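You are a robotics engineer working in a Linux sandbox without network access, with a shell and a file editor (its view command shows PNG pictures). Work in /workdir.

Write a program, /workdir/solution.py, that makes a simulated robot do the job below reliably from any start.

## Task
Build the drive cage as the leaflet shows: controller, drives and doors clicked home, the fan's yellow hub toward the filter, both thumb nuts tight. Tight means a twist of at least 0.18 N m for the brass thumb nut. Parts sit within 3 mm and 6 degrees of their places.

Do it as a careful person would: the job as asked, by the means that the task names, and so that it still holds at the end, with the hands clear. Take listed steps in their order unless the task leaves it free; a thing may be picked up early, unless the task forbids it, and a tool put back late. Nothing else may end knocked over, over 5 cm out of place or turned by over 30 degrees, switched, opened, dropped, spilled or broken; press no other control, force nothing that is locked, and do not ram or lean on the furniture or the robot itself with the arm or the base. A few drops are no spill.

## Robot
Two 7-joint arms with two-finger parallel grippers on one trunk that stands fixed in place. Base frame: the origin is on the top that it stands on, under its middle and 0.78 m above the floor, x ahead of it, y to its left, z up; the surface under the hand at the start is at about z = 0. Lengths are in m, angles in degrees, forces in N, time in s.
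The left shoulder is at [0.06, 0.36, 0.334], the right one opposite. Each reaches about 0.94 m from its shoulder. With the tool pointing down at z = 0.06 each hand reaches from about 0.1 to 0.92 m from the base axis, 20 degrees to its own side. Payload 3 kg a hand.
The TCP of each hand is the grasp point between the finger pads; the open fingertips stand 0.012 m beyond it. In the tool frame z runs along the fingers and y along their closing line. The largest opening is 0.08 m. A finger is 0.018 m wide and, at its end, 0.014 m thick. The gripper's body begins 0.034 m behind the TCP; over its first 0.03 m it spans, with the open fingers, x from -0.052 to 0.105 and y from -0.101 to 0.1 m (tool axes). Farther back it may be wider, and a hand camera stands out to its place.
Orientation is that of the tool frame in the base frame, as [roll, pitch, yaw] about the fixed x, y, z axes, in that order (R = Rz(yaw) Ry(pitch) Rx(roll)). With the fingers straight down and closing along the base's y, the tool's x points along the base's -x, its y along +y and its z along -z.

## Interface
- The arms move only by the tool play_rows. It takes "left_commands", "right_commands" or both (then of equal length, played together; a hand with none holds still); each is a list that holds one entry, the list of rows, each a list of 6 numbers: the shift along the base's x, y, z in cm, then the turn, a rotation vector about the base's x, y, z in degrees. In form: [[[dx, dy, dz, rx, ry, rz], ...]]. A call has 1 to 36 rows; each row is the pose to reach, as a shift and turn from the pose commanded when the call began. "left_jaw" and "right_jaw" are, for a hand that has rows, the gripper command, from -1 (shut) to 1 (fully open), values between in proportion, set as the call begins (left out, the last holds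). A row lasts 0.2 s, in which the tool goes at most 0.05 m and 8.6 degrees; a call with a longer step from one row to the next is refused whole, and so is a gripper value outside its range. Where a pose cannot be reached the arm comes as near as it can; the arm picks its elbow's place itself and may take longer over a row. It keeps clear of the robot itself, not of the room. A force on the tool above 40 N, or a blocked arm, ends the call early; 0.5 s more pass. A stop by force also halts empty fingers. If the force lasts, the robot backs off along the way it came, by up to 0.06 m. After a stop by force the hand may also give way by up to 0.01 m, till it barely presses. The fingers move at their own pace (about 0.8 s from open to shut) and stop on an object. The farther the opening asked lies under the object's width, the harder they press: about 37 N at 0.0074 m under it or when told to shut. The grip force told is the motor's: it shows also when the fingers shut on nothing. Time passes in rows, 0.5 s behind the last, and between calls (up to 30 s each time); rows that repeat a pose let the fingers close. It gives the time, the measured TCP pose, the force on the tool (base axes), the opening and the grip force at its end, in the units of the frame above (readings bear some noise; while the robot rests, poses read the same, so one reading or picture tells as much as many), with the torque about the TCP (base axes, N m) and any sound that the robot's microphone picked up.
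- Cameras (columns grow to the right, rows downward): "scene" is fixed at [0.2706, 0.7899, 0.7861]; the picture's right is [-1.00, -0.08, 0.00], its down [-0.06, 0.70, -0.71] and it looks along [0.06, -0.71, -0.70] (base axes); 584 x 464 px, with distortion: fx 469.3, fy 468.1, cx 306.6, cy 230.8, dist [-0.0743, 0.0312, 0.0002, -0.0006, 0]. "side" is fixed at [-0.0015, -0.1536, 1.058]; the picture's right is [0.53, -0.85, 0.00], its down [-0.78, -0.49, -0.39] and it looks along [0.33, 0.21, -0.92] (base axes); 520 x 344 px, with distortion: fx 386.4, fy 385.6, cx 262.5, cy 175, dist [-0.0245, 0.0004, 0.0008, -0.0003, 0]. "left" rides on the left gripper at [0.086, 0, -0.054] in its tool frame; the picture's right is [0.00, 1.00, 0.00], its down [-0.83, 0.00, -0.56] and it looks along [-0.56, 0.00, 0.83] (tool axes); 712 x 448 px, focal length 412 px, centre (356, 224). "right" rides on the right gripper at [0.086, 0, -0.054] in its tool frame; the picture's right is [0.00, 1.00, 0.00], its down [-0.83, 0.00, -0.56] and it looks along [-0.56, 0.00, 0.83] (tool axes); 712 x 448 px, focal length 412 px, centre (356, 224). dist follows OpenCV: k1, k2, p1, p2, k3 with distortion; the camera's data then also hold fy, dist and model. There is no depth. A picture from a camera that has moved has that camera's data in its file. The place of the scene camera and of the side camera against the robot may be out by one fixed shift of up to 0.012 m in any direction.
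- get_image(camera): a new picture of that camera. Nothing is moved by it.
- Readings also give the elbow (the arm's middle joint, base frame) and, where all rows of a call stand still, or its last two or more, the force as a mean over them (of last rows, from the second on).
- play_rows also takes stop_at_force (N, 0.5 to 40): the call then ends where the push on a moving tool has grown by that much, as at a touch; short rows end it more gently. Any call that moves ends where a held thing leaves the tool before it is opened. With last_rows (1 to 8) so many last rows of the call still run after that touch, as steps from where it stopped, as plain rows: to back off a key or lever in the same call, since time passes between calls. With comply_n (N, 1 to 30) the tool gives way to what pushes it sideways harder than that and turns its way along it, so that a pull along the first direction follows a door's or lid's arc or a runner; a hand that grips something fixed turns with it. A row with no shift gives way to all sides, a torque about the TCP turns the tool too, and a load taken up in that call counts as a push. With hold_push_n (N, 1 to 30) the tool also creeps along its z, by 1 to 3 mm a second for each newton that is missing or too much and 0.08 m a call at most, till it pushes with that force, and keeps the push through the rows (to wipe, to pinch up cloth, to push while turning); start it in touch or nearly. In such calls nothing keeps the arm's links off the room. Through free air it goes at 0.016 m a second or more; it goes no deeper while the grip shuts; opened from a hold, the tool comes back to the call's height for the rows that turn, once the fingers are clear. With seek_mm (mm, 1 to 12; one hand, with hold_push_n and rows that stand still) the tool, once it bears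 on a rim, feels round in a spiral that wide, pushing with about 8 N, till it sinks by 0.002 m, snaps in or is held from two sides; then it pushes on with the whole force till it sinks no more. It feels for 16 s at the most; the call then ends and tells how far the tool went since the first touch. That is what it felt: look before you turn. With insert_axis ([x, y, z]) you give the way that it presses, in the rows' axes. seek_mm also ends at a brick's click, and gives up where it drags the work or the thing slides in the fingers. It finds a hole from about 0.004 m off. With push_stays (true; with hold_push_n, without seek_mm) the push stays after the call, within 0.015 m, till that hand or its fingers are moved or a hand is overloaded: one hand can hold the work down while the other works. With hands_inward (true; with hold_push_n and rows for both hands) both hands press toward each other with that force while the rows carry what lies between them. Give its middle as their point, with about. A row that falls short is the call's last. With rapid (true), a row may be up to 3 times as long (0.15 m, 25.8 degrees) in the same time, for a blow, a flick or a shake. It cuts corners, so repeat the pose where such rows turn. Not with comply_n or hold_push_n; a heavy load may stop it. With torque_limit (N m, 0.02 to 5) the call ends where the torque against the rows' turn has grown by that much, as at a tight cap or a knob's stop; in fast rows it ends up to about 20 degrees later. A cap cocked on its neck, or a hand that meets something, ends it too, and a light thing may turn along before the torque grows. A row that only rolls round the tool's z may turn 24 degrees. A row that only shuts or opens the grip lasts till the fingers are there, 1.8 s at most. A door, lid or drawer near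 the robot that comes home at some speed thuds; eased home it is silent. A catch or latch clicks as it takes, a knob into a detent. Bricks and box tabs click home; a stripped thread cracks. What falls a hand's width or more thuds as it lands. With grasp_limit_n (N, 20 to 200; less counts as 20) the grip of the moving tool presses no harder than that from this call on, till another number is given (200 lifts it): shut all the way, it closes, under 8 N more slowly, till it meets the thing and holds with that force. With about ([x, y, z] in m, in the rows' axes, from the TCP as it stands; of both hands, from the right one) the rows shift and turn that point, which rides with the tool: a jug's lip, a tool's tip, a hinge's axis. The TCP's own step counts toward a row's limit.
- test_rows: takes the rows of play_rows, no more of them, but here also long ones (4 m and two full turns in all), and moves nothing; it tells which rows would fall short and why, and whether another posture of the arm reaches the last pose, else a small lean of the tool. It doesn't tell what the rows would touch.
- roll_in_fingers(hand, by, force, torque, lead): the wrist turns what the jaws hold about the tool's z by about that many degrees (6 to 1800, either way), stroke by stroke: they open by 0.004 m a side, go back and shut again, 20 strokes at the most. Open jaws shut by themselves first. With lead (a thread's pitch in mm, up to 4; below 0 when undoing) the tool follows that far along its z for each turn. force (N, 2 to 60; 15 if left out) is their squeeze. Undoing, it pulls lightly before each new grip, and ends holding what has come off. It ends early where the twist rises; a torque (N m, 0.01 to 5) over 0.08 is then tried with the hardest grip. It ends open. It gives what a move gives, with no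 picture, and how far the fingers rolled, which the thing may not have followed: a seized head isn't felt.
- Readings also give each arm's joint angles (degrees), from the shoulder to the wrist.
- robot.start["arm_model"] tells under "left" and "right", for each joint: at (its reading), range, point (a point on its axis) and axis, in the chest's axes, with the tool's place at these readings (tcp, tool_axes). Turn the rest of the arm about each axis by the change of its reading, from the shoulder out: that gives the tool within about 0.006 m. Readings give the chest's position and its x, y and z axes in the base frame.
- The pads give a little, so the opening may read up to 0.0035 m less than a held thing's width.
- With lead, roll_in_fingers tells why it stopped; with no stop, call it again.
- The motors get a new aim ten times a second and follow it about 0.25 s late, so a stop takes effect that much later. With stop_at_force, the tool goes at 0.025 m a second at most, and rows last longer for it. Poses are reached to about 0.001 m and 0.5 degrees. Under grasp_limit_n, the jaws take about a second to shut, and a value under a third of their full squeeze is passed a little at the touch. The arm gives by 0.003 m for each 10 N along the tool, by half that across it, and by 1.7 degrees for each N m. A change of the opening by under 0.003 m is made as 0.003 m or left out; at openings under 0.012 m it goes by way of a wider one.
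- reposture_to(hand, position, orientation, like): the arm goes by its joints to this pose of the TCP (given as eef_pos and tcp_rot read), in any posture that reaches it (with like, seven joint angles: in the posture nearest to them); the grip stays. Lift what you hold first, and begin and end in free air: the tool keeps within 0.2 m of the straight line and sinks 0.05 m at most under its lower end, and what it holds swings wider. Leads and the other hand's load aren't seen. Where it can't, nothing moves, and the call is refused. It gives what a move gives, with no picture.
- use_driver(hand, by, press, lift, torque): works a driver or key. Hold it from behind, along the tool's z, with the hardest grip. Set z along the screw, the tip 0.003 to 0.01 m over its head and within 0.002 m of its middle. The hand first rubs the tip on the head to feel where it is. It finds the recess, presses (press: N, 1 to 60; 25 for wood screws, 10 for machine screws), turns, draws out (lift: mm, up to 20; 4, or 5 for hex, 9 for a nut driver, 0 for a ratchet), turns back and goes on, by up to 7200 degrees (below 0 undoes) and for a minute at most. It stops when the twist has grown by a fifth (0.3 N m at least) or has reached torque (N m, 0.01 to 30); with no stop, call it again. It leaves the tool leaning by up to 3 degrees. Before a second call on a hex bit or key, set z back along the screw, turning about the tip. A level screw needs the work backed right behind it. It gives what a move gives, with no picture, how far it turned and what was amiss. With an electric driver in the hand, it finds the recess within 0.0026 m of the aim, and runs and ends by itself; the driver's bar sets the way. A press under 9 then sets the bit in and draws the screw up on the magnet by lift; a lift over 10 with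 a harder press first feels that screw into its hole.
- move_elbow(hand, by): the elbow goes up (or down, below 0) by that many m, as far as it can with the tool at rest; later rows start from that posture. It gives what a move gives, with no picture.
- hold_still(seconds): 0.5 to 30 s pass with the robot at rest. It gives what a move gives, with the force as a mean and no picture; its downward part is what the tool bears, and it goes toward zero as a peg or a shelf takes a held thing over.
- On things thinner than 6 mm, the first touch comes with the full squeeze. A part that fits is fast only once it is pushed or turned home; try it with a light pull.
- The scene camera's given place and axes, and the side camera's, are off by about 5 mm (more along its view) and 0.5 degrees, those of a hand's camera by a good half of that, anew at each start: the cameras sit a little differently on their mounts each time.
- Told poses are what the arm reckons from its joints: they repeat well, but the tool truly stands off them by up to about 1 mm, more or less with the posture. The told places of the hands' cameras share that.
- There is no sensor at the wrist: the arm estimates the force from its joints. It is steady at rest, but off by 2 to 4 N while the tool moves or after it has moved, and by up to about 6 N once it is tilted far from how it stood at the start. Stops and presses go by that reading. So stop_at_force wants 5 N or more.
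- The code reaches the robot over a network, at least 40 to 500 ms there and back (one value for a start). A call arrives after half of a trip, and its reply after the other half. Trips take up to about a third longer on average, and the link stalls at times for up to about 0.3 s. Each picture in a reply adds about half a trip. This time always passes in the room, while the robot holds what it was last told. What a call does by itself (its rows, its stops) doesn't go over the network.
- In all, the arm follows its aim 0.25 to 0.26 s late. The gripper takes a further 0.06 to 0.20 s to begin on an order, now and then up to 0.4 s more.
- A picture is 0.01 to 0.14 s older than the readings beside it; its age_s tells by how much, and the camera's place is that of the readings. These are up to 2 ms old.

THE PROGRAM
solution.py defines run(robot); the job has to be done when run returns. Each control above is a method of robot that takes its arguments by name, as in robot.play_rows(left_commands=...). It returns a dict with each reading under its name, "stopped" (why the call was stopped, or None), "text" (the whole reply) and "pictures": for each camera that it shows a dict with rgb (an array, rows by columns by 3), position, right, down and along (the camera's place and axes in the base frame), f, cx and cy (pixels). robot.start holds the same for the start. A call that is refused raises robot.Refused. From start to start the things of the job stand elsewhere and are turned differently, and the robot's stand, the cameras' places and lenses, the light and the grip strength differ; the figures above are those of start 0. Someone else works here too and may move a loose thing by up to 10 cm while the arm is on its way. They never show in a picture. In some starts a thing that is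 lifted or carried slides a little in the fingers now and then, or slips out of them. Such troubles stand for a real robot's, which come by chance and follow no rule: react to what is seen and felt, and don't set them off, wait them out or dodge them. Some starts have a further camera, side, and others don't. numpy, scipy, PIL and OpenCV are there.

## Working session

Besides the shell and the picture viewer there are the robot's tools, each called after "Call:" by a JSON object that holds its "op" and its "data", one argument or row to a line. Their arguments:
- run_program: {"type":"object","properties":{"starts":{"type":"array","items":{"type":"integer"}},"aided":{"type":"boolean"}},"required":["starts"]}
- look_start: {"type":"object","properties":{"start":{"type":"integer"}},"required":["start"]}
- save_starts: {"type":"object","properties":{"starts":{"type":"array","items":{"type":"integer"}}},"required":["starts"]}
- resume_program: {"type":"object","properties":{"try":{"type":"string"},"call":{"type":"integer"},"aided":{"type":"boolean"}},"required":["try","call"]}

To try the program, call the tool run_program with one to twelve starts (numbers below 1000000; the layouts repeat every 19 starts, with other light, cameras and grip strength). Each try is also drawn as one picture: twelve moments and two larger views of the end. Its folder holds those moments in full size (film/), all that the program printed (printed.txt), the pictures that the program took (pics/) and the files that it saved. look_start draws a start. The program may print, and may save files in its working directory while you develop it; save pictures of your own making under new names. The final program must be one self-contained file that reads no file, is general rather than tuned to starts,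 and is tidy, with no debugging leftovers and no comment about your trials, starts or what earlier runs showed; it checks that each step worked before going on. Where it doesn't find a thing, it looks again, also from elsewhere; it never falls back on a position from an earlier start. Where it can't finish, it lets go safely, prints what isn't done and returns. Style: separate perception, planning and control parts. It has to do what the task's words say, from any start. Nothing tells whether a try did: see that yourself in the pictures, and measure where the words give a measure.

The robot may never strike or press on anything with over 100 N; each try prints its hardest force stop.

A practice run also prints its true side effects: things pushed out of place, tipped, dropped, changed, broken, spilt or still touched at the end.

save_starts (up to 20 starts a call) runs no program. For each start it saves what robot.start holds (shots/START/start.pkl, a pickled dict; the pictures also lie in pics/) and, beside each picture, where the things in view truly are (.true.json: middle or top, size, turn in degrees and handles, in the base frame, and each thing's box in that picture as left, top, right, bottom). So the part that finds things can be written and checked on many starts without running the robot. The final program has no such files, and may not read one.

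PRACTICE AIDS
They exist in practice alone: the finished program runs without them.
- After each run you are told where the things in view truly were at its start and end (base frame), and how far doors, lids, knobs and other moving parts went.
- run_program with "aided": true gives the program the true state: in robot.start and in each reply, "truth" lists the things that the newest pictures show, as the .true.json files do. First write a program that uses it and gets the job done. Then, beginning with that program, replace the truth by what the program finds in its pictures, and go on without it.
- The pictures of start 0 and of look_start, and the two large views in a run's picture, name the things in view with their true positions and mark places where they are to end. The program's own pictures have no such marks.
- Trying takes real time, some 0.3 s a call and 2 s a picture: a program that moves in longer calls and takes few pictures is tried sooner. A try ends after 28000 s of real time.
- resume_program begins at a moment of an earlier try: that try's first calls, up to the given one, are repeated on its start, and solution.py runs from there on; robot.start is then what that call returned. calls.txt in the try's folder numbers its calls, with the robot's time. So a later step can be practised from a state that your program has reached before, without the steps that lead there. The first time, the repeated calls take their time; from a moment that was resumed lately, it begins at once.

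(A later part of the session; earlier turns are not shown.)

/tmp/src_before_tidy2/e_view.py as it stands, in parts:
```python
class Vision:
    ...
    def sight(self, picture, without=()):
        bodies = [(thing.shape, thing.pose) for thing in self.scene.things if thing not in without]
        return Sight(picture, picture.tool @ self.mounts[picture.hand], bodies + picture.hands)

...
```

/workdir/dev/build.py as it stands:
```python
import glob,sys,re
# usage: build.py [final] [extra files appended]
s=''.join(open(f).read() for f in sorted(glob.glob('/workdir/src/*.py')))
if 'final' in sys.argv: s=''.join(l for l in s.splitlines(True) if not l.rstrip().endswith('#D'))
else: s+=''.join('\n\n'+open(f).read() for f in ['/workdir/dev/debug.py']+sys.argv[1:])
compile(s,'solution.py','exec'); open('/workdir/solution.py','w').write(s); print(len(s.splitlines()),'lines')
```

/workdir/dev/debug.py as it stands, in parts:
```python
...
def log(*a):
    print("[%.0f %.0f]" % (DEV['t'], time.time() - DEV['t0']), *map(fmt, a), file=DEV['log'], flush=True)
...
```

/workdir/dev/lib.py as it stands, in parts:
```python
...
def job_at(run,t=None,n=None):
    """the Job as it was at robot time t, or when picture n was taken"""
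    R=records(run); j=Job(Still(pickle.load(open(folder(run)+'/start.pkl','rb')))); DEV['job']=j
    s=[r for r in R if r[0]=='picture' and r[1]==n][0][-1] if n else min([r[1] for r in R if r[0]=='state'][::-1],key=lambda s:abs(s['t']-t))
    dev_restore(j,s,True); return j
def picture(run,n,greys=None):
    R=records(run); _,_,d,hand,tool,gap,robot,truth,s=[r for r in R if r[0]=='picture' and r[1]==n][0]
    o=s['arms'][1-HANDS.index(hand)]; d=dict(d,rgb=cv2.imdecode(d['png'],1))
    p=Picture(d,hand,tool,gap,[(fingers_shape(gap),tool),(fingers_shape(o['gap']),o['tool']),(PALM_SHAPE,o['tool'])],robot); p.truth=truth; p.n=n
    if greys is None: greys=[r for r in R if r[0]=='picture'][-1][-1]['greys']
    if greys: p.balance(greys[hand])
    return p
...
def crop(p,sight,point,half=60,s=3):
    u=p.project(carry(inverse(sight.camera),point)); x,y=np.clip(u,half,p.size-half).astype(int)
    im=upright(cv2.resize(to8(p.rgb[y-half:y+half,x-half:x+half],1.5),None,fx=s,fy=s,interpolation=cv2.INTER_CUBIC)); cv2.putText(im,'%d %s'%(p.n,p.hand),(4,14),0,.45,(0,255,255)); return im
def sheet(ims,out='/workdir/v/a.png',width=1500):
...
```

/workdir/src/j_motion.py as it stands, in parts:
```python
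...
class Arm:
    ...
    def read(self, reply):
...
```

View /workdir/runs/044_start28/film.png

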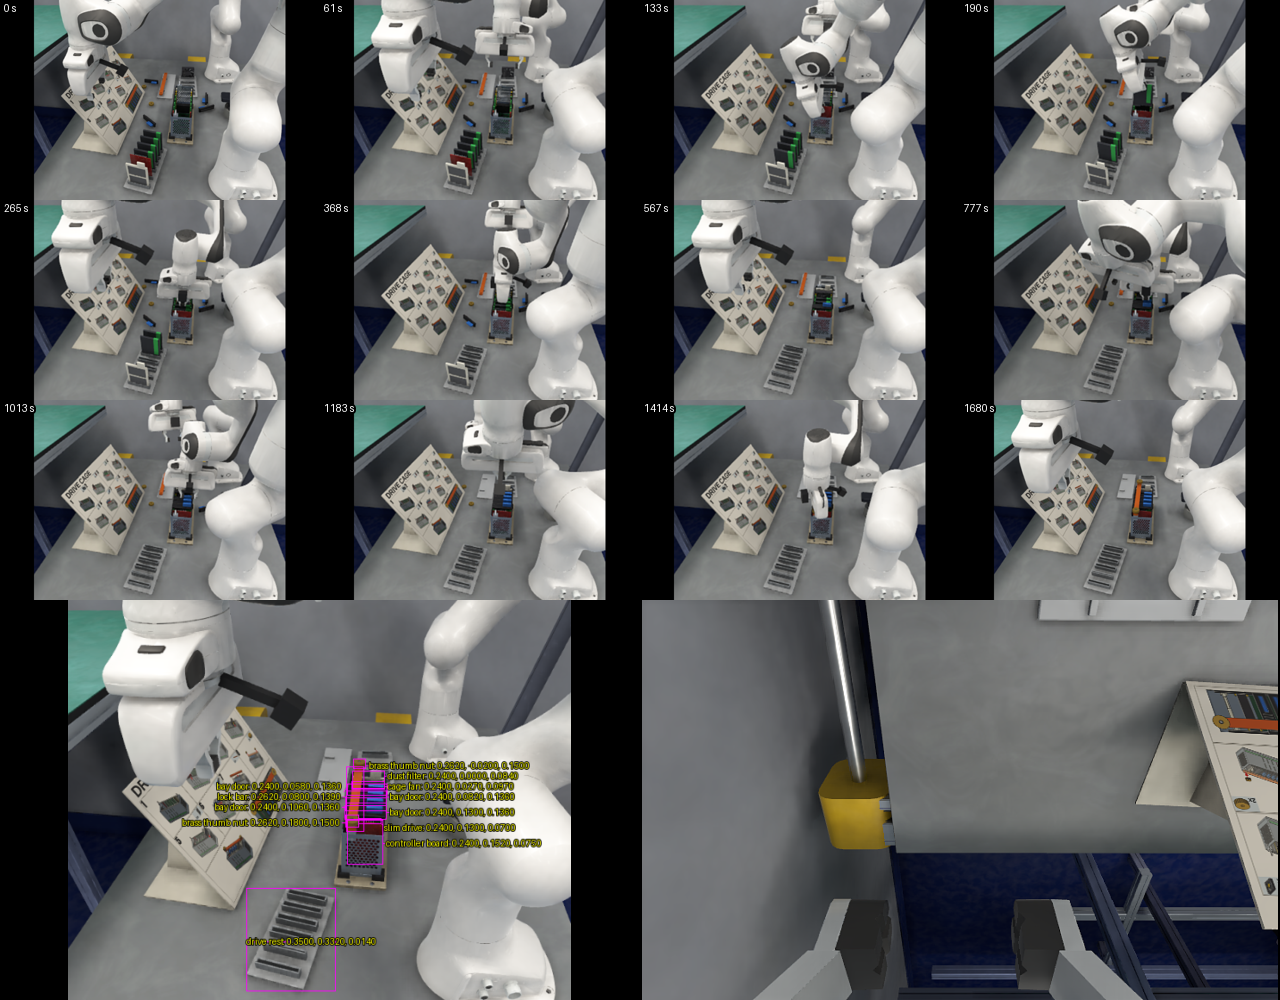

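```bash
cd /workdir; grep -v "hand nut" /tmp/h1.txt | cut -c1-200; grep -c "leant\|blocked" runs/044_*/log.txt; grep -n "TROUBLE" runs/044_*/log.txt | cut -c1-170; cat dev/lg.sh; ls runs/044_start28
```

```text
1:0 OK | cpu 47 robot 1070 calls 439 pics 154 picks 21 drops 0 {}
2:0 OK | cpu 88 robot 1110 calls 464 pics 158 picks 23 drops 0 {}
3:0 OK | cpu 83 robot 1063 calls 439 pics 153 picks 21 drops 0 {}
4:0 OK | cpu 79 robot 1111 calls 463 pics 155 picks 22 drops 0 {}
6:0 OK | cpu 38 robot 1023 calls 408 pics 150 picks 19 drops 0 {}
7:0 OK | cpu 76 robot 1063 calls 435 pics 154 picks 21 drops 0 {}
8:0 OK | cpu 54 robot 1123 calls 476 pics 164 picks 24 drops 0 {}
      COLLISION rows right load bar rest -6.01 <459.1 -257.2 15.3|-180.0 -8.0 -180.0>
      COLLISION rows right load bar rest -2.37 <459.1 -257.2 20.3|-180.0 -8.0 180.0>
9:0 OK | cpu 65 robot 1078 calls 444 pics 154 picks 21 drops 0 {}
10:0 OK | cpu 35 robot 1005 calls 406 pics 150 picks 19 drops 0 {}
12:0 OK | cpu 66 robot 1056 calls 417 pics 150 picks 19 drops 0 {}
      COLLISION rows right load fan rest -3.93 <305.1 -63.9 32.9|-180.0 0.0 -41.1>
11:0 OK | cpu 94 robot 1029 calls 411 pics 149 picks 19 drops 0 {}
13:0 OK | cpu 50 robot 1025 calls 414 pics 149 picks 19 drops 0 {}
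      COLLISION rows left load cage -2.98 <445.3 74.6 28.0|-180.0 10.0 -33.5>
      COLLISION rows left load cage -2.98 <445.3 74.6 33.0|-180.0 10.0 -33.5>
14:0 OK | cpu 58 robot 1028 calls 422 pics 150 picks 20 drops 0 {}
15:0 OK | cpu 67 robot 1042 calls 423 pics 152 picks 20 drops 0 {}
16:0 OK | cpu 67 robot 1006 calls 409 pics 149 picks 19 drops 0 {}
17:0 OK | cpu 70 robot 1061 calls 441 pics 154 picks 21 drops 0 {}
      COLLISION rows right load fan rest -4.28 <268.3 -209.0 35.9|180.0 20.0 8.5>
18:0 OK | cpu 50 robot 1056 calls 439 pics 154 picks 21 drops 0 {}
0:0 OK | cpu 39 robot 1047 calls 424 pics 152 picks 20 drops 0 {}
runs/044_start28/log.txt:0
runs/044_start29/log.txt:0
runs/044_start30/log.txt:0
runs/044_start32/log.txt:0
runs/044_start50/log.txt:0
runs/044_start52/log.txt:0
runs/044_start53/log.txt:0
runs/044_start28/log.txt:424:[642 759] TROUBLE it caught on the way in
runs/044_start28/log.txt:448:[666 777] TROUBLE it caught on the way in
runs/044_start28/log.txt:452:[671 780] TROUBLE the left arm didn't get there: stopped (left hand): the held thing left the tool; the commanded pose is now the measured on
runs/044_start28/log.txt:530:[839 916] TROUBLE it isn't where it was
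runs/044_start29/log.txt:121:[189 434] TROUBLE the left arm was stopped: stopped in row 4 (left hand): the held thing left the tool; the commanded pose is now the measure
runs/044_start32/log.txt:158:[216 466] TROUBLE the left arm was stopped: stopped in row 16 (left hand): the held thing left the tool; the commanded pose is now the measur
runs/044_start32/log.txt:299:[437 654] TROUBLE the left arm fell short
runs/044_start50/log.txt:508:[898 934] TROUBLE the right arm didn't get there: stopped (right hand): the held thing left the tool; the commanded pose is now the measured 
runs/044_start50/log.txt:588:[1023 1014] TROUBLE the right arm was stopped: stopped in row 4 (right hand): the held thing left the tool; the commanded pose is now the mea
runs/044_start50/log.txt:602:[1054 1034] TROUBLE the right arm was stopped: stopped in row 5 (right hand): the held thing left the tool; the commanded pose is now the mea
runs/044_start52/log.txt:503:[862 904] TROUBLE the left arm was stopped: stopped in row 7 (left hand): the held thing left the tool; the commanded pose is now the measure
#!/bin/bash
# lg.sh RUN [from-time] [to-time]: condensed log
grep -v -E "    pic| swing|anchor" /workdir/runs/$1*/log.txt | awk -v a=${2:-0} -v b=${3:-99999} '{t=substr($1,2)+0; if($1 !~ /^\[/ || (t>=a && t<=b)) print}' | cut -c1-${W:-170}
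calls.txt
film
film.png
log.txt
pics
printed.txt
record.pkl
solution.py
start.pkl
```

```bash
cd /workdir && tail -25 /tmp/sim_5_0.log | cut -c1-200; W=190 dev/lg.sh 044_start28 590 680
```

```text
[0 398]   ## refused right
[0 398] refused right [  60.5     3.47   -0.21  121.72  -10.55   43.01 -142.73] [  1.64 -29.79 -14.81 119.37  -2.18  90.9  -30.31] Fake.Refused
[0 398]   ## refused right
[0 398] refused right [  60.5     3.47   -0.21  121.72  -10.55   43.01 -142.73] [ 31.07 -13.16  -7.51 120.55  -6.37  66.95 -86.52] Fake.Refused
[0 398]   ## refused right
[0 398] refused right [  60.5     3.47   -0.21  121.72  -10.55   43.01 -142.73] [  45.78   -4.84   -3.86  121.14   -8.46   54.98 -114.63] Fake.Refused
[0 398]   ## refused right
[0 398] refused right [  60.5     3.47   -0.21  121.72  -10.55   43.01 -142.73] [ -3.88 -47.61   5.45 132.26  -2.99  79.5  -60.09] Fake.Refused
[0 398]   ## refused right
[0 398] refused right [  60.5     3.47   -0.21  121.72  -10.55   43.01 -142.73] [  28.31  -22.07    2.62  126.99   -6.77   61.26 -101.41] Fake.Refused
[0 398]   ## refused right
[0 398] refused right [  60.5     3.47   -0.21  121.72  -10.55   43.01 -142.73] [  44.4    -9.3     1.2   124.36   -8.66   52.13 -122.07] Fake.Refused
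[0 399]   ## refused right
[0 399] refused right [  60.5     3.47   -0.21  121.72  -10.55   43.01 -142.73] [ 26.71 -28.43  -2.41 120.01  -8.09  78.78 -60.16] Fake.Refused
[0 399]   ## refused right
[0 399] refused right [  60.5     3.47   -0.21  121.72  -10.55   43.01 -142.73] [  43.6   -12.48   -1.31  120.86   -9.32   60.89 -101.44] Fake.Refused
[0 399]   ## refused right
[0 399] refused right [  60.5     3.47   -0.21  121.72  -10.55   43.01 -142.73] [  52.05   -4.5    -0.76  121.29   -9.94   51.95 -122.09] Fake.Refused
[0 399]   ## refused right
[0 399] refused right [  60.5     3.47   -0.21  121.72  -10.55   43.01 -142.73] [ 12.52 -29.42   2.85 122.12  -7.21  77.79 -60.35] Fake.Refused
[0 399]   ## refused right
[0 399] refused right [  60.5     3.47   -0.21  121.72  -10.55   43.01 -142.73] [  36.51  -12.97    1.32  121.92   -8.88   60.4  -101.54] Fake.Refused
[0 399]   ## refused right
[0 399] refused right [  60.5     3.47   -0.21  121.72  -10.55   43.01 -142.73] [  48.5    -4.75    0.55  121.82   -9.72   51.71 -122.14] Fake.Refused
[0 399]   ## refused right
[602 736] pick door left <540.0 410.0 13.9|0.0 -35.0 150.0> hold <0.0 -18.0 15.0|180.0 15.0 0.0> 0.04
[608 738] track door 0.82 149 <-0.1 0.0 0.0|-0.4 -0.0 -0.3>
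[611 740] track door 0.82 295 <-0.1 -0.0 -0.0|-0.1 -0.0 0.2>
[616 741]  grip 31.10 32.00 [ 1.4 -0.3 -0.4]
[628 748]  observer <295.2 -54.5 326.0|-179.8 20.9 -70.0>
[628 750]  held 0.88 247 <-0.2 0.5 -0.5|1.3 -0.6 -0.7>
[633 754]  held 0.66 115 <0.1 -0.2 -0.2|0.2 -0.2 -0.1>
[633 754]  miss 0.60 <0.4 0.2 0.3|0.1 -0.2 0.1>
[636 756]  lowered 3.57 0.00 0.00 [-1.3  1.8  5.7]
[638 757]    ! play_rows stopped in row 3 (left hand): FORCE (line)  [0.8 0.6 0.2] [0.7 0.5 0.1]
[638 757]  lowered 3.16 0.00 -1.00 [0.8 0.6 0.2]
[640 758]    ! play_rows stopped in row 3 (left hand): FORCE (line)  [ 0.7 -0.5 -0.3] [0.5 0.6 0.2]
[640 758]  lowered 3.90 0.00 1.00 [ 0.7 -0.5 -0.3]
[642 759]    ! play_rows stopped in row 3 (left hand): FORCE (line)  [ 1.7 -1.1  0.3] [0.4 0.7 0.3]
[642 759]  lowered 3.22 0.00 0.00 [ 1.7 -1.1  0.3]
[642 759] TROUBLE it caught on the way in
[642 759] === fill door -26.00
[651 764]  observer <315.6 -108.7 366.5|-180.0 20.6 -69.8>
[651 767]  held 0.89 239 <-0.7 -0.1 1.1|0.1 1.8 -0.3>
[656 771]  held 0.72 102 <-0.0 0.2 -0.0|0.1 0.1 0.2>
[656 771]  miss 2.07 <1.6 0.4 0.4|0.8 0.4 0.5>
[659 773]    ! play_rows stopped in row 4 (left hand): FORCE (line)  [ 1.1  0.5 -0.2] [0.2 0.  1.1]
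[659 773]  lowered 5.18 0.00 0.00 [ 1.1  0.5 -0.2]
[661 775]    ! play_rows stopped in row 3 (left hand): FORCE (line)  [ 0.9 -0.3  0.8] [0.4 0.2 1.4]
[661 775]  lowered 4.38 0.00 -1.00 [ 0.9 -0.3  0.8]
[663 776]    ! play_rows stopped in row 3 (left hand): FORCE (line)  [ 1.9 -0.2  1.2] [0.3 0.7 1.5]
[663 776]  lowered 5.28 0.00 1.00 [ 1.9 -0.2  1.2]
[666 777]    ! play_rows stopped in row 4 (left hand): FORCE (line)  [ 1.7 -1.8 -0.7] [0.6 0.5 1.4]
[666 777]  lowered 4.51 0.00 0.00 [ 1.7 -1.8 -0.7]
[666 777] TROUBLE it caught on the way in
[666 777] === fill door -26.00
[671 780]    ! reposture_to stopped (left hand): the held thing left the tool; the commanded pose is now the measured one {'heard': 'thud'} [ 0.7  0.5 -1.1] [0.4 1.4 0.5]
[671 780] TROUBLE the left arm didn't get there: stopped (left hand): the held thing left the tool; the commanded pose is now the measured one
[671 780] === fill door -26.00
[680 786] found door 0.71 <441.2 315.2 10.8|173.2 89.0 -100.6>
[680 786] track door 0.90 422 <-0.2 0.1 -0.0|-0.1 -0.9 -0.1>
[680 792] pick door left <441.1 315.2 11.0|143.1 89.9 -130.7> hold <-4.0 -18.0 12.0|180.0 -80.0 0.0> 0.04
```

```bash
cd /workdir && W=150 dev/lg.sh 044_start28 540 600; W=150 dev/lg.sh 044_start28 680 790; grep -n "pic" runs/044_start28/log.txt | awk -F'[][ ]' '$2>=628 && $2<=657' ; grep -n -B3 -A22 "def reposture_to" dev/sim.py; grep -n "refused" /tmp/sim_5_0.log | head -3; cat dev/lib.py
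```

```text
[546 703]  check (0.7086945023186538, 296) <-0.3 0.3 1.4|-0.5 -0.1 0.2>
[558 707]    ! play_rows stopped in row 17 (right hand): FORCE (line) {'heard': 'snap'} [ 1.  -1.3 -1.8] [0.6 0.7 2.2]
[558 707]  pressed 20.00 0.12 [0.6 0.7 2.2] 1
[561 710]  check (0.8892218969375009, 140) <-0.1 0.4 -0.7|-0.1 0.2 0.0>
[561 710] === fill door -26.00
[561 714] pick door left <433.3 -224.8 11.1|-141.7 -89.8 46.5> hold <4.0 -18.0 12.0|180.0 -80.0 180.0> 0.04
[570 718] track door 0.81 149 <-0.1 -1.4 0.3|-0.6 0.2 -0.1>
[576 720] track door 0.81 299 <-0.0 0.0 -0.2|-0.2 0.0 0.1>
[581 722]  grip 31.10 32.00 [ 1.5  1.3 -2.3]
[585 724]  held 0.98 66 <0.1 0.5 -0.8|0.1 1.1 -0.2>
[585 726] set down <540.0 410.0 13.9|0.0 -35.0 150.0>
[680 786] found door 0.71 <441.2 315.2 10.8|173.2 89.0 -100.6>
[680 786] track door 0.90 422 <-0.2 0.1 -0.0|-0.1 -0.9 -0.1>
[680 792] pick door left <441.1 315.2 11.0|143.1 89.9 -130.7> hold <-4.0 -18.0 12.0|180.0 -80.0 0.0> 0.04
[690 795] track door 0.81 143 <-0.0 0.3 0.4|-0.5 -0.0 -0.1>
[696 797] track door 0.82 292 <0.0 -0.1 -0.3|-0.5 -0.0 -0.2>
[701 799]  grip 31.10 32.00 [ 0.7  1.  -0.1]
[705 802]  held 0.90 57 <0.1 0.4 -0.5|0.1 -1.3 0.1>
[705 804] set down <570.0 -250.0 13.9|0.0 35.0 0.0>
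[723 813] pick door right <570.0 -250.0 13.9|0.0 35.0 0.0> hold <0.0 -18.0 15.0|180.0 -15.0 0.0> 0.04
[734 817] track door 0.79 138 <1.1 0.3 0.8|-0.3 -0.0 0.1>
[737 818] track door 0.73 246 <-0.1 -0.1 -0.0|0.0 0.0 0.0>
[742 820]  grip 31.50 32.00 [0.2 2.2 1.5]
[756 827]  observer <298.8 266.0 325.1|179.9 20.8 69.8>
[756 831]  held 0.83 203 <0.8 -1.5 -0.3|0.1 -1.2 0.8>
[762 836]  held 0.54 84 <0.2 0.4 0.1|-0.2 -0.7 -0.6>
[762 836]  miss 0.67 <0.2 -0.1 0.1|-0.1 -0.8 -0.5>
[765 837]    ! play_rows stopped in row 4 (right hand): FORCE (line)  [ 1.8  1.9 -1.2] [2.1 0.5 0.3]
[765 837]  lowered 2.21 0.00 -0.00 [2.1 0.5 0.3]
[768 841]  check (0.9147815064642428, 183) <-0.4 -0.1 0.9|-0.3 0.6 0.1>
[777 844]    ! play_rows stopped in row 14 (right hand): FORCE (line) {'heard': 'snap'} [ 1.9  2.  -1. ] [ 0.2 -0.6  1.2]
[777 844]  pressed 20.00 -0.18 [ 0.2 -0.6  1.2] 1
[780 847]  check (0.9401720843068994, 175) <-0.2 0.1 -0.4|-0.4 0.7 0.4>
[780 847] === fill door -2.00
[780 885] pick door right <134.1 -98.1 10.9|-117.4 -89.9 -64.4> hold <9.0 12.7 -7.7|-88.2 -4.7 69.8> 0.03
406:[628 748]     pic 104 left
407:[628 749]     pic 105 right
411:[633 753]     pic 106 left
412:[633 754]     pic 107 right
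429:[651 764]     pic 108 left
430:[651 765]     pic 109 right
434:[656 770]     pic 110 left
435:[656 770]     pic 111 right
107-        if gap_between(a.aim,a.tool)[0]>.003: s.note('SHORT',h,a.aim,a.q); return s.reply(text='out of reach')
108-        if s.meddle(a): a.aim=a.tool; return s.reply('the held thing left the tool')
109-        return s.reply()
110:    def reposture_to(s,hand,position,orientation,like):
111-        a=s.arms[hand]; o=[x for x in s.arms.values() if x is not a][0]; q0=a.q; q1=np.array(like); s.seen=set()
112-        path=q0+np.linspace(0,1,2+int(np.abs(q1-q0).max()/4))[:,None]*(q1-q0)
113-        if (a.body.boxes(path,slice(1,None))+PALM.at(a.linkage.state(path)[0])).clearance(o.body.boxes(o.q)+PALM.at(o.tool))<0: s.note('refused',hand); raise s.Refused()
114-        for q in path: s.setq(a,q); s.check(a,'swing')
115-        a.aim=frame(position,Rotation.from_euler('xyz',orientation,degrees=True).as_matrix()); s.step(a,a.aim); s.t+=.75+np.abs(q1-q0).max()/38
116-        s.meddle(a); return s.reply()
117-    def roll_in_fingers(s,hand,by,**k):
118-        a=s.arms[hand]; s.t+=by/15
119-        if a.load: s.let_go(a)
120-        b=min([b for b in s.bodies if b.kind=='nut'],key=lambda b:np.linalg.norm(b.pose[:3,3]-a.tool[:3,3]))
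121-        d=min(b.rise,min(by,940)/360*MM); b.rise-=d; b.pose=shift(z=-d)@b.pose; s.step(a,shift(z=-d)@a.aim); a.aim=a.tool; a.gap=.032; b.tight=b.rise<1e-6
122-        return s.reply(text='the twist at the wrist rose to the torque asked for' if b.tight else '')
123-    def hold_still(s,seconds): return s.reply()
124-    def visible(s,b,p):
125-        a=s.arms[p.hand]; cam=p.tool@a.mount; c=carry(b.pose,b.shape.centre); l=carry(inverse(cam),c)
126-        if l[2]<.02 or abs(l[0]/l[2])>.8 or abs(l[1]/l[2])>.5: return False
127-        for aim in [c]+list(carry(b.pose,b.shape.corners[::3]))[:6]:
128-            d=np.linalg.norm(aim-cam[:3,3]); pts=cam[:3,3]+np.linspace(.1,1-.012/d,40)[:,None]*(aim-cam[:3,3])
129-            room=sum((o.boxes() for o in s.bodies if o is not b and not o.kind.endswith('rest')),p.around)
130-            if Boxes.dots(pts).clearance(room)>0: return True
131-        return False
132-W=None
2:[0 0]   ## refused right
3:[0 0] refused right [  60.5     3.47   -0.21  121.72  -10.55   43.01 -142.73] [-11.96 -39.11   1.54 141.85   1.    77.25 -11.  ] Fake.Refused
4:[0 0]   ## refused right
import glob, pickle, json, sys, os, time, tempfile
for _f in sorted(glob.glob('/workdir/src/*.py')): exec(compile(open(_f).read(), _f, 'exec'), globals())
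_cwd=os.getcwd(); os.chdir(tempfile.mkdtemp()); exec(compile(open('/workdir/dev/debug.py').read(),'debug','exec'),globals()); os.chdir(_cwd)
DEV['log']=sys.stdout
def log_before(): pass
class Still:
    class Refused(Exception): pass
    def __init__(s,start): s.start=start
def folder(run): return sorted(glob.glob('/workdir/runs/%s*'%run))[0]
_R={}
def records(run):
    if run not in _R: _R[run]=dev_records(folder(run))
    return _R[run]
def job_at(run,t=None,n=None):
    """the Job as it was at robot time t, or when picture n was taken"""
    R=records(run); j=Job(Still(pickle.load(open(folder(run)+'/start.pkl','rb')))); DEV['job']=j
    s=[r for r in R if r[0]=='picture' and r[1]==n][0][-1] if n else min([r[1] for r in R if r[0]=='state'][::-1],key=lambda s:abs(s['t']-t))
    dev_restore(j,s,True); return j
def picture(run,n,greys=None):
    R=records(run); _,_,d,hand,tool,gap,robot,truth,s=[r for r in R if r[0]=='picture' and r[1]==n][0]
    o=s['arms'][1-HANDS.index(hand)]; d=dict(d,rgb=cv2.imdecode(d['png'],1))
    p=Picture(d,hand,tool,gap,[(fingers_shape(gap),tool),(fingers_shape(o['gap']),o['tool']),(PALM_SHAPE,o['tool'])],robot); p.truth=truth; p.n=n
    if greys is None: greys=[r for r in R if r[0]=='picture'][-1][-1]['greys']
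    if greys: p.balance(greys[hand])
    return p
def upright(im): return cv2.rotate(im,cv2.ROTATE_180)
def to8(rgb,gamma=1.4): return np.ascontiguousarray((255*np.clip(rgb/255,0,1)**(1/gamma)).astype(np.uint8)[...,::-1])
def plain(p,s=.7):
    im=cv2.resize(upright(to8(p.rgb)),None,fx=s,fy=s,interpolation=cv2.INTER_AREA); cv2.putText(im,'%d %s'%(p.n,p.hand),(4,14),0,.45,(0,255,255)); return im
def show(outlines,poses,s=2,crop=True,pad=20):
    o=outlines[0]; im=cv2.resize(to8(o.sight.picture.rgb,1.5),None,fx=s,fy=s,interpolation=cv2.INTER_CUBIC); al=[]
    for o,T in zip(outlines,poses):
        px=o.pixels(T); m=o.matched(T); al.append(px)
        for u,g in zip((px+.5)*s-.5,m): cv2.circle(im,tuple(np.round(u*8).astype(int)),8,(0,255,255) if g else (255,0,255),-1,cv2.LINE_AA,3)
    al=np.vstack(al)
    if crop and len(al):
        lo=np.maximum((al.min(0)-pad)*s,0).astype(int); hi=((al.max(0)+pad)*s).astype(int); im=im[lo[1]:hi[1],lo[0]:hi[0]]
    return upright(im)
def crop(p,sight,point,half=60,s=3):
    u=p.project(carry(inverse(sight.camera),point)); x,y=np.clip(u,half,p.size-half).astype(int)
    im=upright(cv2.resize(to8(p.rgb[y-half:y+half,x-half:x+half],1.5),None,fx=s,fy=s,interpolation=cv2.INTER_CUBIC)); cv2.putText(im,'%d %s'%(p.n,p.hand),(4,14),0,.45,(0,255,255)); return im
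def sheet(ims,out='/workdir/v/a.png',width=1500):
    rows=[];cur=[];w=0
    for i in ims:
        if w+i.shape[1]>width and cur: rows.append(cur);cur=[];w=0
        cur.append(i[:,:width]);w+=i.shape[1]
    rows.append(cur); R=[]; width=max(sum(i.shape[1] for i in r) for r in rows)
    for r in rows:
        H=max(i.shape[0] for i in r); x=np.hstack([cv2.copyMakeBorder(i,0,H-i.shape[0],0,0,0) for i in r]); R.append(cv2.copyMakeBorder(x,0,0,0,width-x.shape[1],0))
    if os.path.exists(out): os.remove(out)
    cv2.imwrite(out,np.vstack(R))
def draw_boxes(im,B,proj,col=(0,255,255)):
    sg=np.array(list(itertools.product((-1,1),repeat=3)))
    for c,A,h in zip(B.centres,B.axes,B.halves):
        X=c+(sg*h)@A.T
        for i in range(8):
            for j in range(i):
                if np.abs(sg[i]-sg[j]).sum()==2:
                    u,ok=proj(X[i]+np.linspace(0,1,8)[:,None]*(X[j]-X[i])); u=u[ok]
                    if len(u)>1: cv2.polylines(im,[np.round(u).astype(np.int32)],False,col,1,cv2.LINE_AA)
def ortho_sheet(sc,things,res=.0025):
    x,y=np.meshgrid(np.arange(.9,-.08,-res),np.arange(.8,-.7,-res),indexing='ij'); X=np.stack([x,y,0*x],-1); im=np.zeros(x.shape+(3,),np.uint8); best=np.full(x.shape,9.)
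    for s in sc:
        p=s.sight.picture; l=carry(s.to_camera,X); px=p.project(l); at,seen=s.read(X); ok=p.shows(px)&(s.reach[at]>0); d=np.linalg.norm(X[...,:2]-s.sight.camera[:2,3],axis=-1); m=ok&(d<best); best[m]=d[m]
        im[m]=np.clip(p.rgb[at][m]*1.3,0,255)[:,::-1]
    for t in things:
        c=carry(t.pose,t.shape.corners); u=np.c_[(.8-c[:,1])/res,(.9-c[:,0])/res].astype(np.int32); cv2.polylines(im,[cv2.convexHull(u)],True,(255,0,255),1); cv2.putText(im,'%s%.2f'%(t.kind[:2],t.merit),tuple(int(w) for w in u.min(0)),0,.38,(0,255,255))
    return im

def match_truth(things,truth):
    out=[]; seen=[]
    for t in truth:
        if t['name'] in TRUE_NAMES.values() and not any(o['name']==t['name'] and np.allclose(o['centre'],t['centre'],atol=.003) for o in seen): seen.append(t)
    left=list(seen)
    for th in things:
        if th.kind not in TRUE_NAMES: continue
        c=[t for t in left if t['name']==TRUE_NAMES[th.kind] and np.linalg.norm(th.pose[:3,3]-t['centre'])<.008]
        if c: left.remove(c[0]); out.append('%s%.2f'%(th.kind[:2],th.merit))
        else: out.append('FALSE-%s%.2f(%d,%d,%d|%d)'%(th.kind,th.merit,*(th.pose[:3,3]*1e3),tilt_of(th.pose)))
    return ' '.join(out+['MISS-%s(%d,%d,%d|%d)'%(t['name'].split()[-1],*(np.array(t['centre'])*1e3),t['tilt']) for t in left])
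def survey_state(run):
    """job after calibration, with the survey's pictures"""
    R=records(run); P=[r for r in R if r[0]=='picture']
    lines=open(folder(run)+'/log.txt').read().split('mount left')[0]; n=lines.count('    pic ')
    j=job_at(run,n=n); ps=[picture(run,i+1,j.vision.greys) for i in range(n)]
    for a in j.arms:
        own=[p for p in ps[:8] if p.hand==a.hand][:4]
        j.vision.told[a.hand]=a.mount; f=j.vision.fingers[a.hand]=copy.copy(own[0]); f.rgb=np.mean([p.rgb for p in own],axis=0)
    k=lines.split('extent')[0].count('    pic ')
    j.vision.calibrate(ps[k:]); _R.clear()
    return j,ps
```

```bash
cd /workdir && grep -h "refused" runs/04*/log.txt | sed 's/.*Refus[a-z]*: *//' | sed 's/[0-9.-]\+/N/g' | sort | uniq -c | sort -rn | head; grep -c "refused" runs/044*/log.txt; cat > /tmp/v1.py <<'EOF'
exec(open('/workdir/dev/lib.py').read())
run='044_start28'; ims=[]
for n in (106,107,110,111):
    j=job_at(run,n=n); p=picture(run,n); th=j.arms[0].load
    s=j.vision.sight(p,[th]); ims.append(crop(p,s,th.pose[:3,3],half=120 if p.hand=='left' else 70,s=3 if p.hand=='left' else 5))
sheet(ims)
EOF
OMP_NUM_THREADS=1 python3 /tmp/v1.py
```

```text
     10 it found no way there; nothing moved
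runs/044_start28/log.txt:0
runs/044_start29/log.txt:0
runs/044_start30/log.txt:0
runs/044_start32/log.txt:0
runs/044_start50/log.txt:0
runs/044_start52/log.txt:0
runs/044_start53/log.txt:0
```

View /workdir/v/a.png

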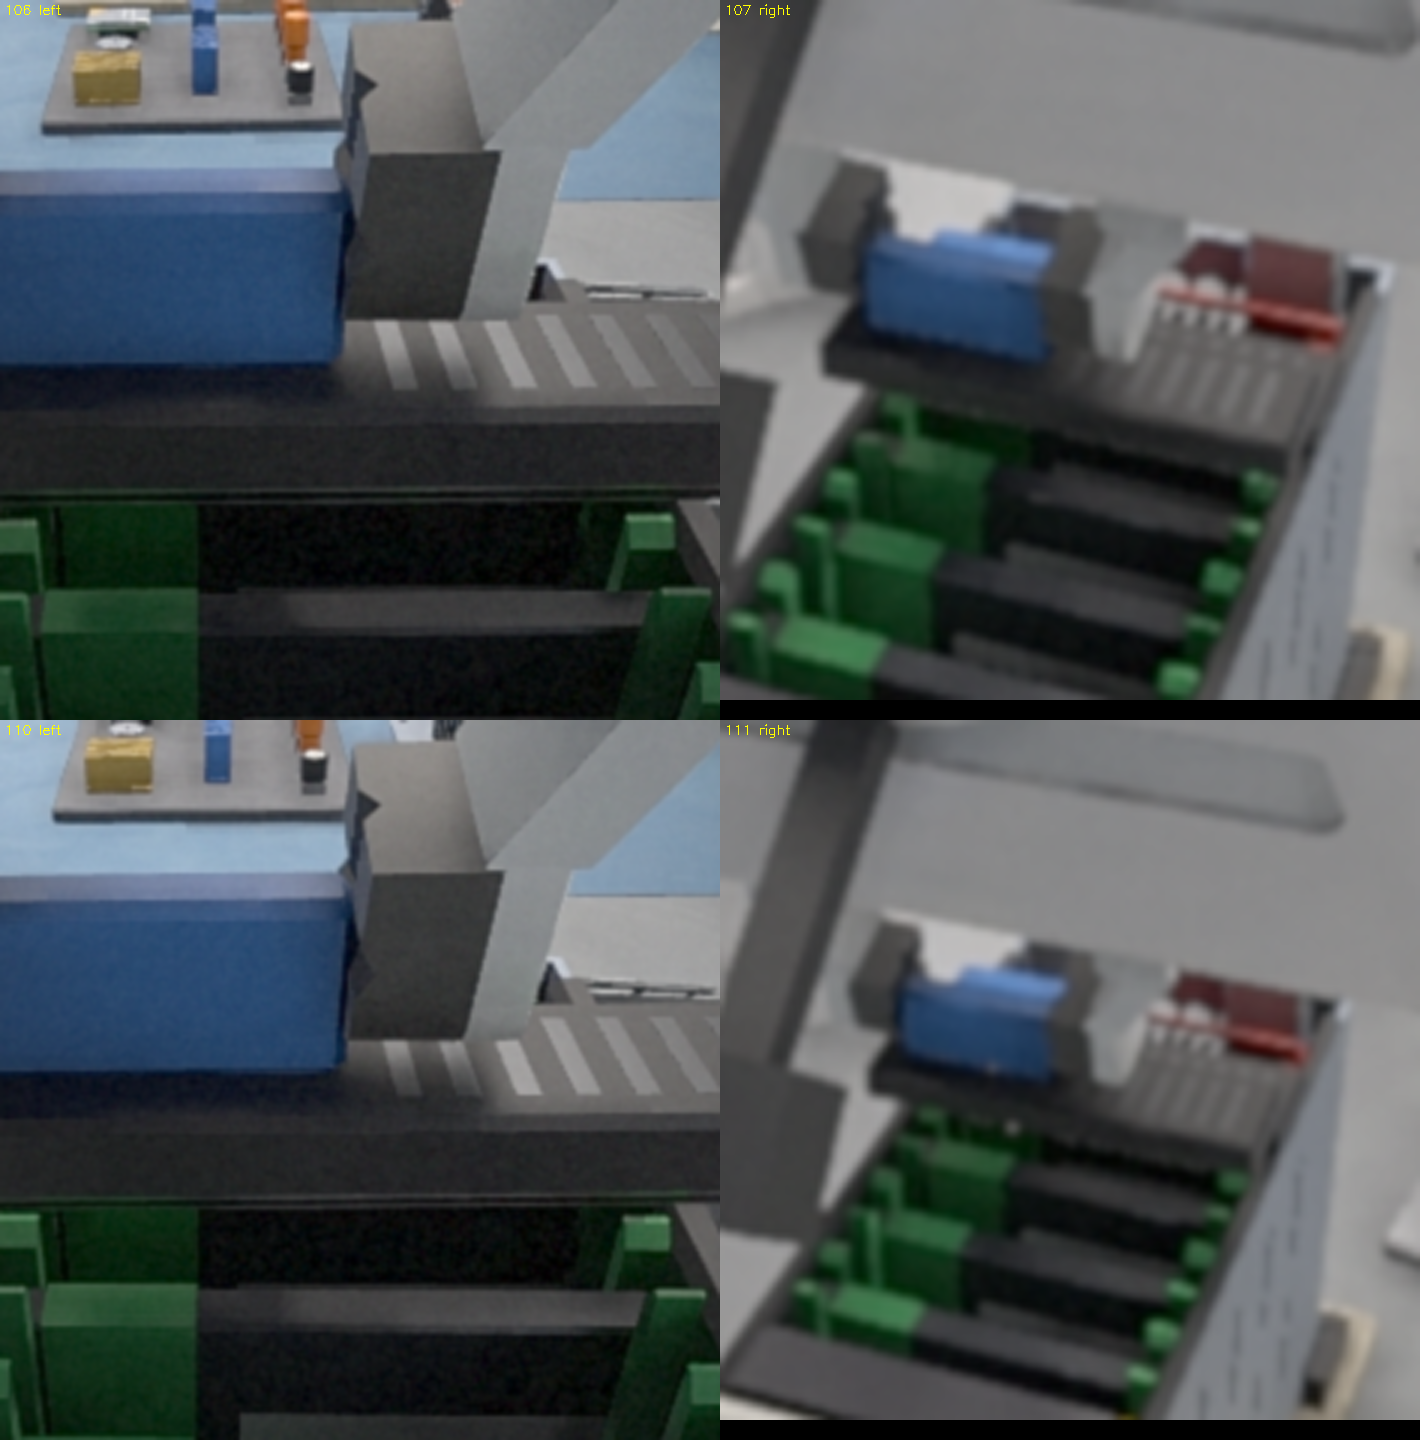

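```bash
cd /workdir && cat > dev/st_lower.py <<'EOF'
import glob,re,sys,collections
kind=sys.argv[1]; rows=[]
for f in sorted(glob.glob('/workdir/runs/0[34]*/log.txt')):
    if f.split('/')[-2][:3]<sys.argv[2]: continue
    cur=None; hold=None; seq=[]
    for l in open(f):
        if '=== fill' in l: cur=l.split('fill ')[1].strip()
        if '] pick ' in l: hold=l.split('] pick ')[1].split()[1]+' '+l.split('hold ')[1].split('>')[0]
        if ' miss ' in l: seq=[]; rows.append((f.split('/')[-2],cur,hold,seq,l.split('miss')[1].strip()))
        if ' lowered ' in l: seq.append(float(l.split('lowered')[1].split()[0]))
rows=[r for r in rows if r[1].startswith(kind) and r[3]]
print(len(rows),collections.Counter(len(r[3]) for r in rows))
import numpy as np
print(np.histogram([r[3][0] for r in rows],np.arange(-1,7,.5)))
for r in rows:
    if len(r[3])>1: print(*r)
EOF
python3 dev/st_lower.py door 036 | cut -c1-190
```

```text
135 Counter({1: 93, 2: 35, 4: 6, 3: 1})
(array([ 0,  0,  0,  7, 52, 19, 14, 13, 11, 15,  1,  1,  2,  0,  0]), array([-1. , -0.5,  0. ,  0.5,  1. ,  1.5,  2. ,  2.5,  3. ,  3.5,  4. ,
        4.5,  5. ,  5.5,  6. ,  6.5]))
036_start11 door -26.00 right <0.0 -18.0 15.0|180.0 15.0 0.0 [3.25, 2.73] 0.86 <0.5 0.3 0.2|0.2 -0.2 0.4>
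036_start9 door -50.00 left <0.0 -18.0 15.0|180.0 15.0 0.0 [3.97, 3.53] 0.57 <-0.4 0.1 -0.1|0.2 -0.4 -0.1>
036_start9 door -50.00 left <0.0 -18.0 15.0|180.0 15.0 0.0 [3.93, 3.9] 1.08 <0.6 0.6 -0.0|0.4 -0.2 -0.2>
036_start9 door -26.00 left <0.0 -18.0 15.0|180.0 15.0 0.0 [3.27, 3.18] 0.48 <0.1 0.4 0.1|0.2 -0.1 0.1>
036_start9 door -2.00 left <0.0 -18.0 15.0|180.0 15.0 0.0 [3.91, 3.57] 0.60 <-0.2 0.3 0.1|0.2 0.1 -0.4>
036_start9 door -2.00 left <0.0 -18.0 15.0|180.0 15.0 0.0 [3.81, 4.01] 0.92 <0.5 0.4 0.1|0.5 0.1 0.3>
036_start9 door -2.00 left <-9.0 -18.0 13.0|180.0 0.0 180.0 [3.39, 0.96] 0.97 <0.3 0.6 0.1|-0.5 0.0 -0.4>
036_start9 door 22.00 left <0.0 -18.0 15.0|180.0 15.0 0.0 [3.3, 3.3] 1.46 <-0.5 0.1 -0.8|0.4 -0.1 -0.6>
036_start9 door 22.00 left <0.0 -18.0 15.0|180.0 15.0 0.0 [3.59, 3.24] 0.78 <0.6 0.0 0.2|0.1 -0.0 -0.2>
037_start18 door -50.00 right <0.0 -18.0 15.0|180.0 15.0 180.0 [4.84, 4.14, 4.93, 4.36] 1.09 <-0.8 0.5 0.2|0.0 -0.3 0.2>
037_start18 door -50.00 right <0.0 -18.0 15.0|180.0 15.0 180.0 [5.27, 4.66, 5.55, 5.06] 1.61 <-1.3 0.1 0.1|0.5 -1.2 0.1>
038_start22 door -26.00 left <0.0 -18.0 15.0|180.0 -15.0 180.0 [2.57, -0.3] 0.90 <-0.7 0.2 -0.3|-0.2 -0.4 -0.1>
038_start31 door -26.00 left <4.0 -18.0 17.0|180.0 -15.0 180.0 [2.84, -0.43] 0.55 <0.2 -0.3 0.1|-0.3 0.2 0.1>
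038_start31 door -2.00 right <0.0 -18.0 15.0|180.0 15.0 0.0 [2.57, 1.1] 0.97 <-0.3 -0.2 -0.2|-0.3 -0.1 0.7>
038_start33 door -26.00 left <0.0 -18.0 15.0|180.0 -15.0 180.0 [3.12, -0.17] 0.80 <-0.1 -0.4 0.5|-0.0 -0.7 0.3>
038_start34 door -50.00 right <0.0 -18.0 15.0|180.0 15.0 0.0 [3.75, 3.73, 1.14] 0.70 <-0.3 0.2 -0.3|-0.2 -0.3 0.3>
038_start35 door -26.00 left <0.0 -18.0 15.0|180.0 -15.0 180.0 [3.07, 0.11] 0.62 <0.3 0.1 0.4|-0.1 -0.5 -0.0>
038_start36 door -26.00 right <0.0 -18.0 15.0|180.0 15.0 0.0 [2.5, 0.63] 1.47 <0.7 -0.0 -0.4|-0.1 0.2 1.0>
038_start36 door 22.00 right <0.0 -18.0 15.0|180.0 15.0 0.0 [2.8, 0.89] 0.82 <-0.0 0.5 -0.5|-0.1 -0.3 0.3>
039_start37 door -2.00 right <0.0 -18.0 15.0|180.0 15.0 0.0 [2.75, 0.1] 0.94 <-0.1 0.5 0.5|0.1 -0.3 0.5>
039_start40 door 22.00 right <0.0 -18.0 15.0|180.0 15.0 0.0 [3.68, 2.32] 1.19 <-0.9 -0.1 0.1|-0.5 -0.1 0.3>
039_start43 door -2.00 right <0.0 -18.0 15.0|180.0 15.0 180.0 [2.77, 2.18] 0.72 <-0.0 0.1 -0.5|0.1 -0.1 0.6>
039_start46 door -26.00 right <0.0 -18.0 15.0|180.0 15.0 0.0 [3.71, 0.72] 0.99 <0.6 0.3 0.2|0.1 -0.3 0.3>
039_start46 door 22.00 right <10.0 -18.0 13.0|180.0 15.0 0.0 [2.71, -0.36] 1.51 <1.1 -0.2 0.1|0.2 -0.7 0.3>
039_start47 door -2.00 left <0.0 -18.0 15.0|180.0 -15.0 180.0 [3.8, 0.64] 0.77 <0.2 0.5 0.2|-0.4 0.6 -0.1>
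039_start47 door 22.00 left <0.0 -18.0 15.0|180.0 -15.0 180.0 [3.76, 1.65] 0.89 <0.4 0.1 -0.2|-0.4 -0.0 -0.5>
043_start21 door 22.00 right <0.0 -18.0 15.0|180.0 15.0 0.0 [3.62, 0.94] 0.80 <-0.1 0.1 0.3|-0.6 -0.7 0.2>
043_start23 door -26.00 left <0.0 -18.0 15.0|180.0 -15.0 180.0 [3.48, 1.02] 1.07 <0.5 0.5 -0.3|0.0 -0.0 -0.5>
043_start23 door 22.00 left <0.0 -18.0 15.0|180.0 -15.0 180.0 [3.56, 3.47, 4.22, 0.71] 1.17 <-0.5 0.4 0.9|0.1 0.0 0.0>
043_start24 door -50.00 right <0.0 -18.0 15.0|180.0 15.0 0.0 [3.41, 0.83] 0.85 <-0.2 -0.0 -0.4|-0.4 -0.3 0.3>
043_start26 door -26.00 right <0.0 -18.0 15.0|180.0 15.0 0.0 [2.57, 1.22] 1.01 <0.5 -0.1 -0.4|0.0 -0.1 0.6>
043_start26 door -2.00 left <0.0 -18.0 15.0|180.0 -15.0 180.0 [4.48, 0.18] 0.51 <0.1 0.2 -0.3|-0.2 0.2 -0.0>
043_start27 door 22.00 right <0.0 -18.0 15.0|180.0 15.0 0.0 [2.6, -0.67] 0.64 <0.0 0.1 -0.3|0.1 0.6 0.5>
044_start28 door -26.00 left <0.0 -18.0 15.0|180.0 15.0 0.0 [3.57, 3.16, 3.9, 3.22] 0.60 <0.4 0.2 0.3|0.1 -0.2 0.1>
044_start28 door -26.00 left <0.0 -18.0 15.0|180.0 15.0 0.0 [5.18, 4.38, 5.28, 4.51] 2.07 <1.6 0.4 0.4|0.8 0.4 0.5>
044_start28 door -2.00 left <0.0 -18.0 15.0|180.0 -15.0 180.0 [3.83, 0.6] 1.05 <-0.4 0.9 0.3|0.1 -0.1 -0.1>
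044_start29 door -50.00 right <-4.0 -18.0 13.0|180.0 0.0 0.0 [2.63, 2.18] 0.57 <-0.1 0.1 0.1|0.5 -0.8 -0.1>
044_start29 door 22.00 right <0.0 -18.0 15.0|180.0 15.0 0.0 [3.33, -0.53] 0.62 <-0.1 -0.3 -0.1|0.3 -0.9 -0.0>
044_start30 door 22.00 right <0.0 -18.0 15.0|180.0 15.0 0.0 [3.82, 0.64] 0.72 <0.2 0.3 -0.1|-0.5 -0.2 -0.2>
044_start50 door -26.00 left <4.0 -18.0 18.0|180.0 15.0 0.0 [3.4, -0.01] 0.44 <-0.1 0.3 -0.2|0.1 -0.2 0.1>
044_start50 door 22.00 right <-4.0 -18.0 13.0|180.0 0.0 0.0 [2.99, 0.68] 0.71 <0.3 -0.1 0.3|-0.0 -0.1 0.4>
044_start52 door -26.00 left <0.0 -18.0 15.0|180.0 -15.0 180.0 [3.47, 3.17, 3.92, 2.49] 0.53 <-0.1 0.3 -0.1|-0.2 -0.5 -0.1>
```

```bash
cd /workdir && cat dev/rs.sh; ls dev; grep -n "miss\|lowered" runs/044_start28/log.txt | sed -n '17,24p' | cut -c1-100; W=140 dev/lg.sh 037_start18 | grep -B8 -A12 "lowered 4.84"; W=140 dev/lg.sh 036_start9 | grep -B4 -A14 "lowered 3.97"
```

```text
#!/bin/bash
# rs.sh RUN TIME: prepare a resume; prints the calls near that time
d=$(basename /workdir/runs/$1*); echo $d > /workdir/dev/resume.txt; python3 /workdir/dev/build.py $3; echo $d; awk -v t=$2 '$2>t-3 && $2<t+3' /workdir/runs/$d/calls.txt
ba.py
base.py
build.py
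cal0.pkl
debug.py
ed.py
exp.py
fingers.pkl
lg.sh
lib.py
loc_cases.txt
mkstates.py
mont.py
mount0.pkl
par.sh
resume.txt
rs.sh
sim.py
sim_more.py
st_lower.py
states
t_check.py
t_checks.py
t_final.py
t_fing.py
t_fing2.py
t_flip.py
t_held.py
t_loc.py
t_mount.py
t_odd.py
t_plan.py
t_polish.py
t_survey.py
t_track.py
t_tracks.py
tools.py
truth.py
unused.py
why.py
x_drop.py
x_survey.py
x_two.py
416:[633 754]  miss 0.60 <0.4 0.2 0.3|0.1 -0.2 0.1>
417:[636 756]  lowered 3.57 0.00 0.00 [-1.3  1.8  5.7]
419:[638 757]  lowered 3.16 0.00 -1.00 [0.8 0.6 0.2]
421:[640 758]  lowered 3.90 0.00 1.00 [ 0.7 -0.5 -0.3]
423:[642 759]  lowered 3.22 0.00 0.00 [ 1.7 -1.1  0.3]
439:[656 771]  miss 2.07 <1.6 0.4 0.4|0.8 0.4 0.5>
441:[659 773]  lowered 5.18 0.00 0.00 [ 1.1  0.5 -0.2]
443:[661 775]  lowered 4.38 0.00 -1.00 [ 0.9 -0.3  0.8]
[1498 1164]  grip 31.30 32.00 [-0.9  0.1 -0.2]
[1510 1167]  observer <399.2 239.5 325.6|179.9 20.8 69.8>
[1510 1170]  held 0.80 192 <0.9 -0.6 -0.5|1.3 1.3 1.3>
[1510 1170]       truth door err [-0.5 -0.3  0. ] yaw -90.0 tilt 0
[1515 1175]  held 0.74 119 <-0.0 0.0 0.3|0.1 -0.3 0.0>
[1515 1175]       truth door err [ 0.2 -1.2  0.4] yaw -91.0 tilt 1
[1515 1175]  miss 1.09 <-0.8 0.5 0.2|0.0 -0.3 0.2>
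[1518 1175]    ! play_rows stopped in row 4 (right hand): FORCE (line)  [ 1.5  0.1 -0.7] [-0.6  0.4  0.6]
[1518 1175]  lowered 4.84 0.00 -0.00 [-0.6  0.4  0.6]
[1520 1176]    ! play_rows stopped in row 4 (right hand): FORCE (line)  [ 1.5  0.1 -0.7] [-2.5  0.7  0.7]
[1520 1176]  lowered 4.14 0.00 1.00 [-2.5  0.7  0.7]
[1522 1177]    ! play_rows stopped in row 3 (right hand): FORCE (line)  [ 1.5  0.  -0.8] [-0.8 -1.2 -0.5]
[1522 1177]  lowered 4.93 0.00 -1.00 [-0.8 -1.2 -0.5]
[1524 1178]    ! play_rows stopped in row 4 (right hand): FORCE (line)  [ 1.5 -0.2 -0.9] [-2.4  0.9  1.1]
[1524 1178]  lowered 4.36 0.00 -0.00 [-2.4  0.9  1.1]
[1524 1178] TROUBLE it caught on the way in
[1524 1178] === fill door -50.00
[1535 1181]  observer <418.5 293.7 365.8|179.9 20.5 69.9>
[1535 1184]  held 0.78 174 <-0.0 0.1 -0.0|-0.1 -1.0 0.1>
[1535 1184]       truth door err [ 0.  -0.8 -0.2] yaw -91.0 tilt 3
[1540 1188]  held 0.74 110 <0.4 -0.1 0.4|0.0 -0.3 -0.1>
[535 467]  held 0.62 106 <-0.3 -0.1 -0.2|0.1 -0.3 -0.1>
[535 467]       truth door err [ 0.2  1.1 -0.3] yaw -89.0 tilt 1
[535 467]  miss 0.57 <-0.4 0.1 -0.1|0.2 -0.4 -0.1>
[538 468]    ! play_rows stopped in row 4 (left hand): FORCE (line)  [-0.6  0.4  0.3] [ 0.7 -2.5  0.1]
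[538 468]  lowered 3.97 0.00 [-0.6  0.4  0.3]
[541 469]    ! play_rows stopped in row 3 (left hand): FORCE (line)  [-0.6  1.8  0.2] [ 0.5 -2.5  0.1]
[541 469]  lowered 3.53 0.00 [-0.6  1.8  0.2]
[542 470] TROUBLE it caught on the way in
[542 470] === fill door -50.00
[551 474]  observer <319.5 -84.8 366.2|-179.9 20.7 -69.8>
[551 476]  held 0.89 241 <0.2 -0.2 0.4|0.4 0.2 -0.2>
[551 476]       truth door err [0.2 0.3 0.2] yaw -89.0 tilt 1
[556 479]  held 0.64 113 <-0.3 0.1 -0.4|0.1 -0.3 0.1>
[556 479]       truth door err [-0.3  1.2 -0.2] yaw -89.0 tilt 1
[556 479]  miss 1.08 <0.6 0.6 -0.0|0.4 -0.2 -0.2>
[559 481]  lowered 3.93 0.00 [-2.1  3.3  8. ]
[561 482]    ! play_rows stopped in row 3 (left hand): FORCE (line)  [0.5 0.4 0.4] [ 2.  -1.5 -0.7]
[561 482]  lowered 3.90 0.00 [0.5 0.4 0.4]
[562 483] TROUBLE it caught on the way in
```

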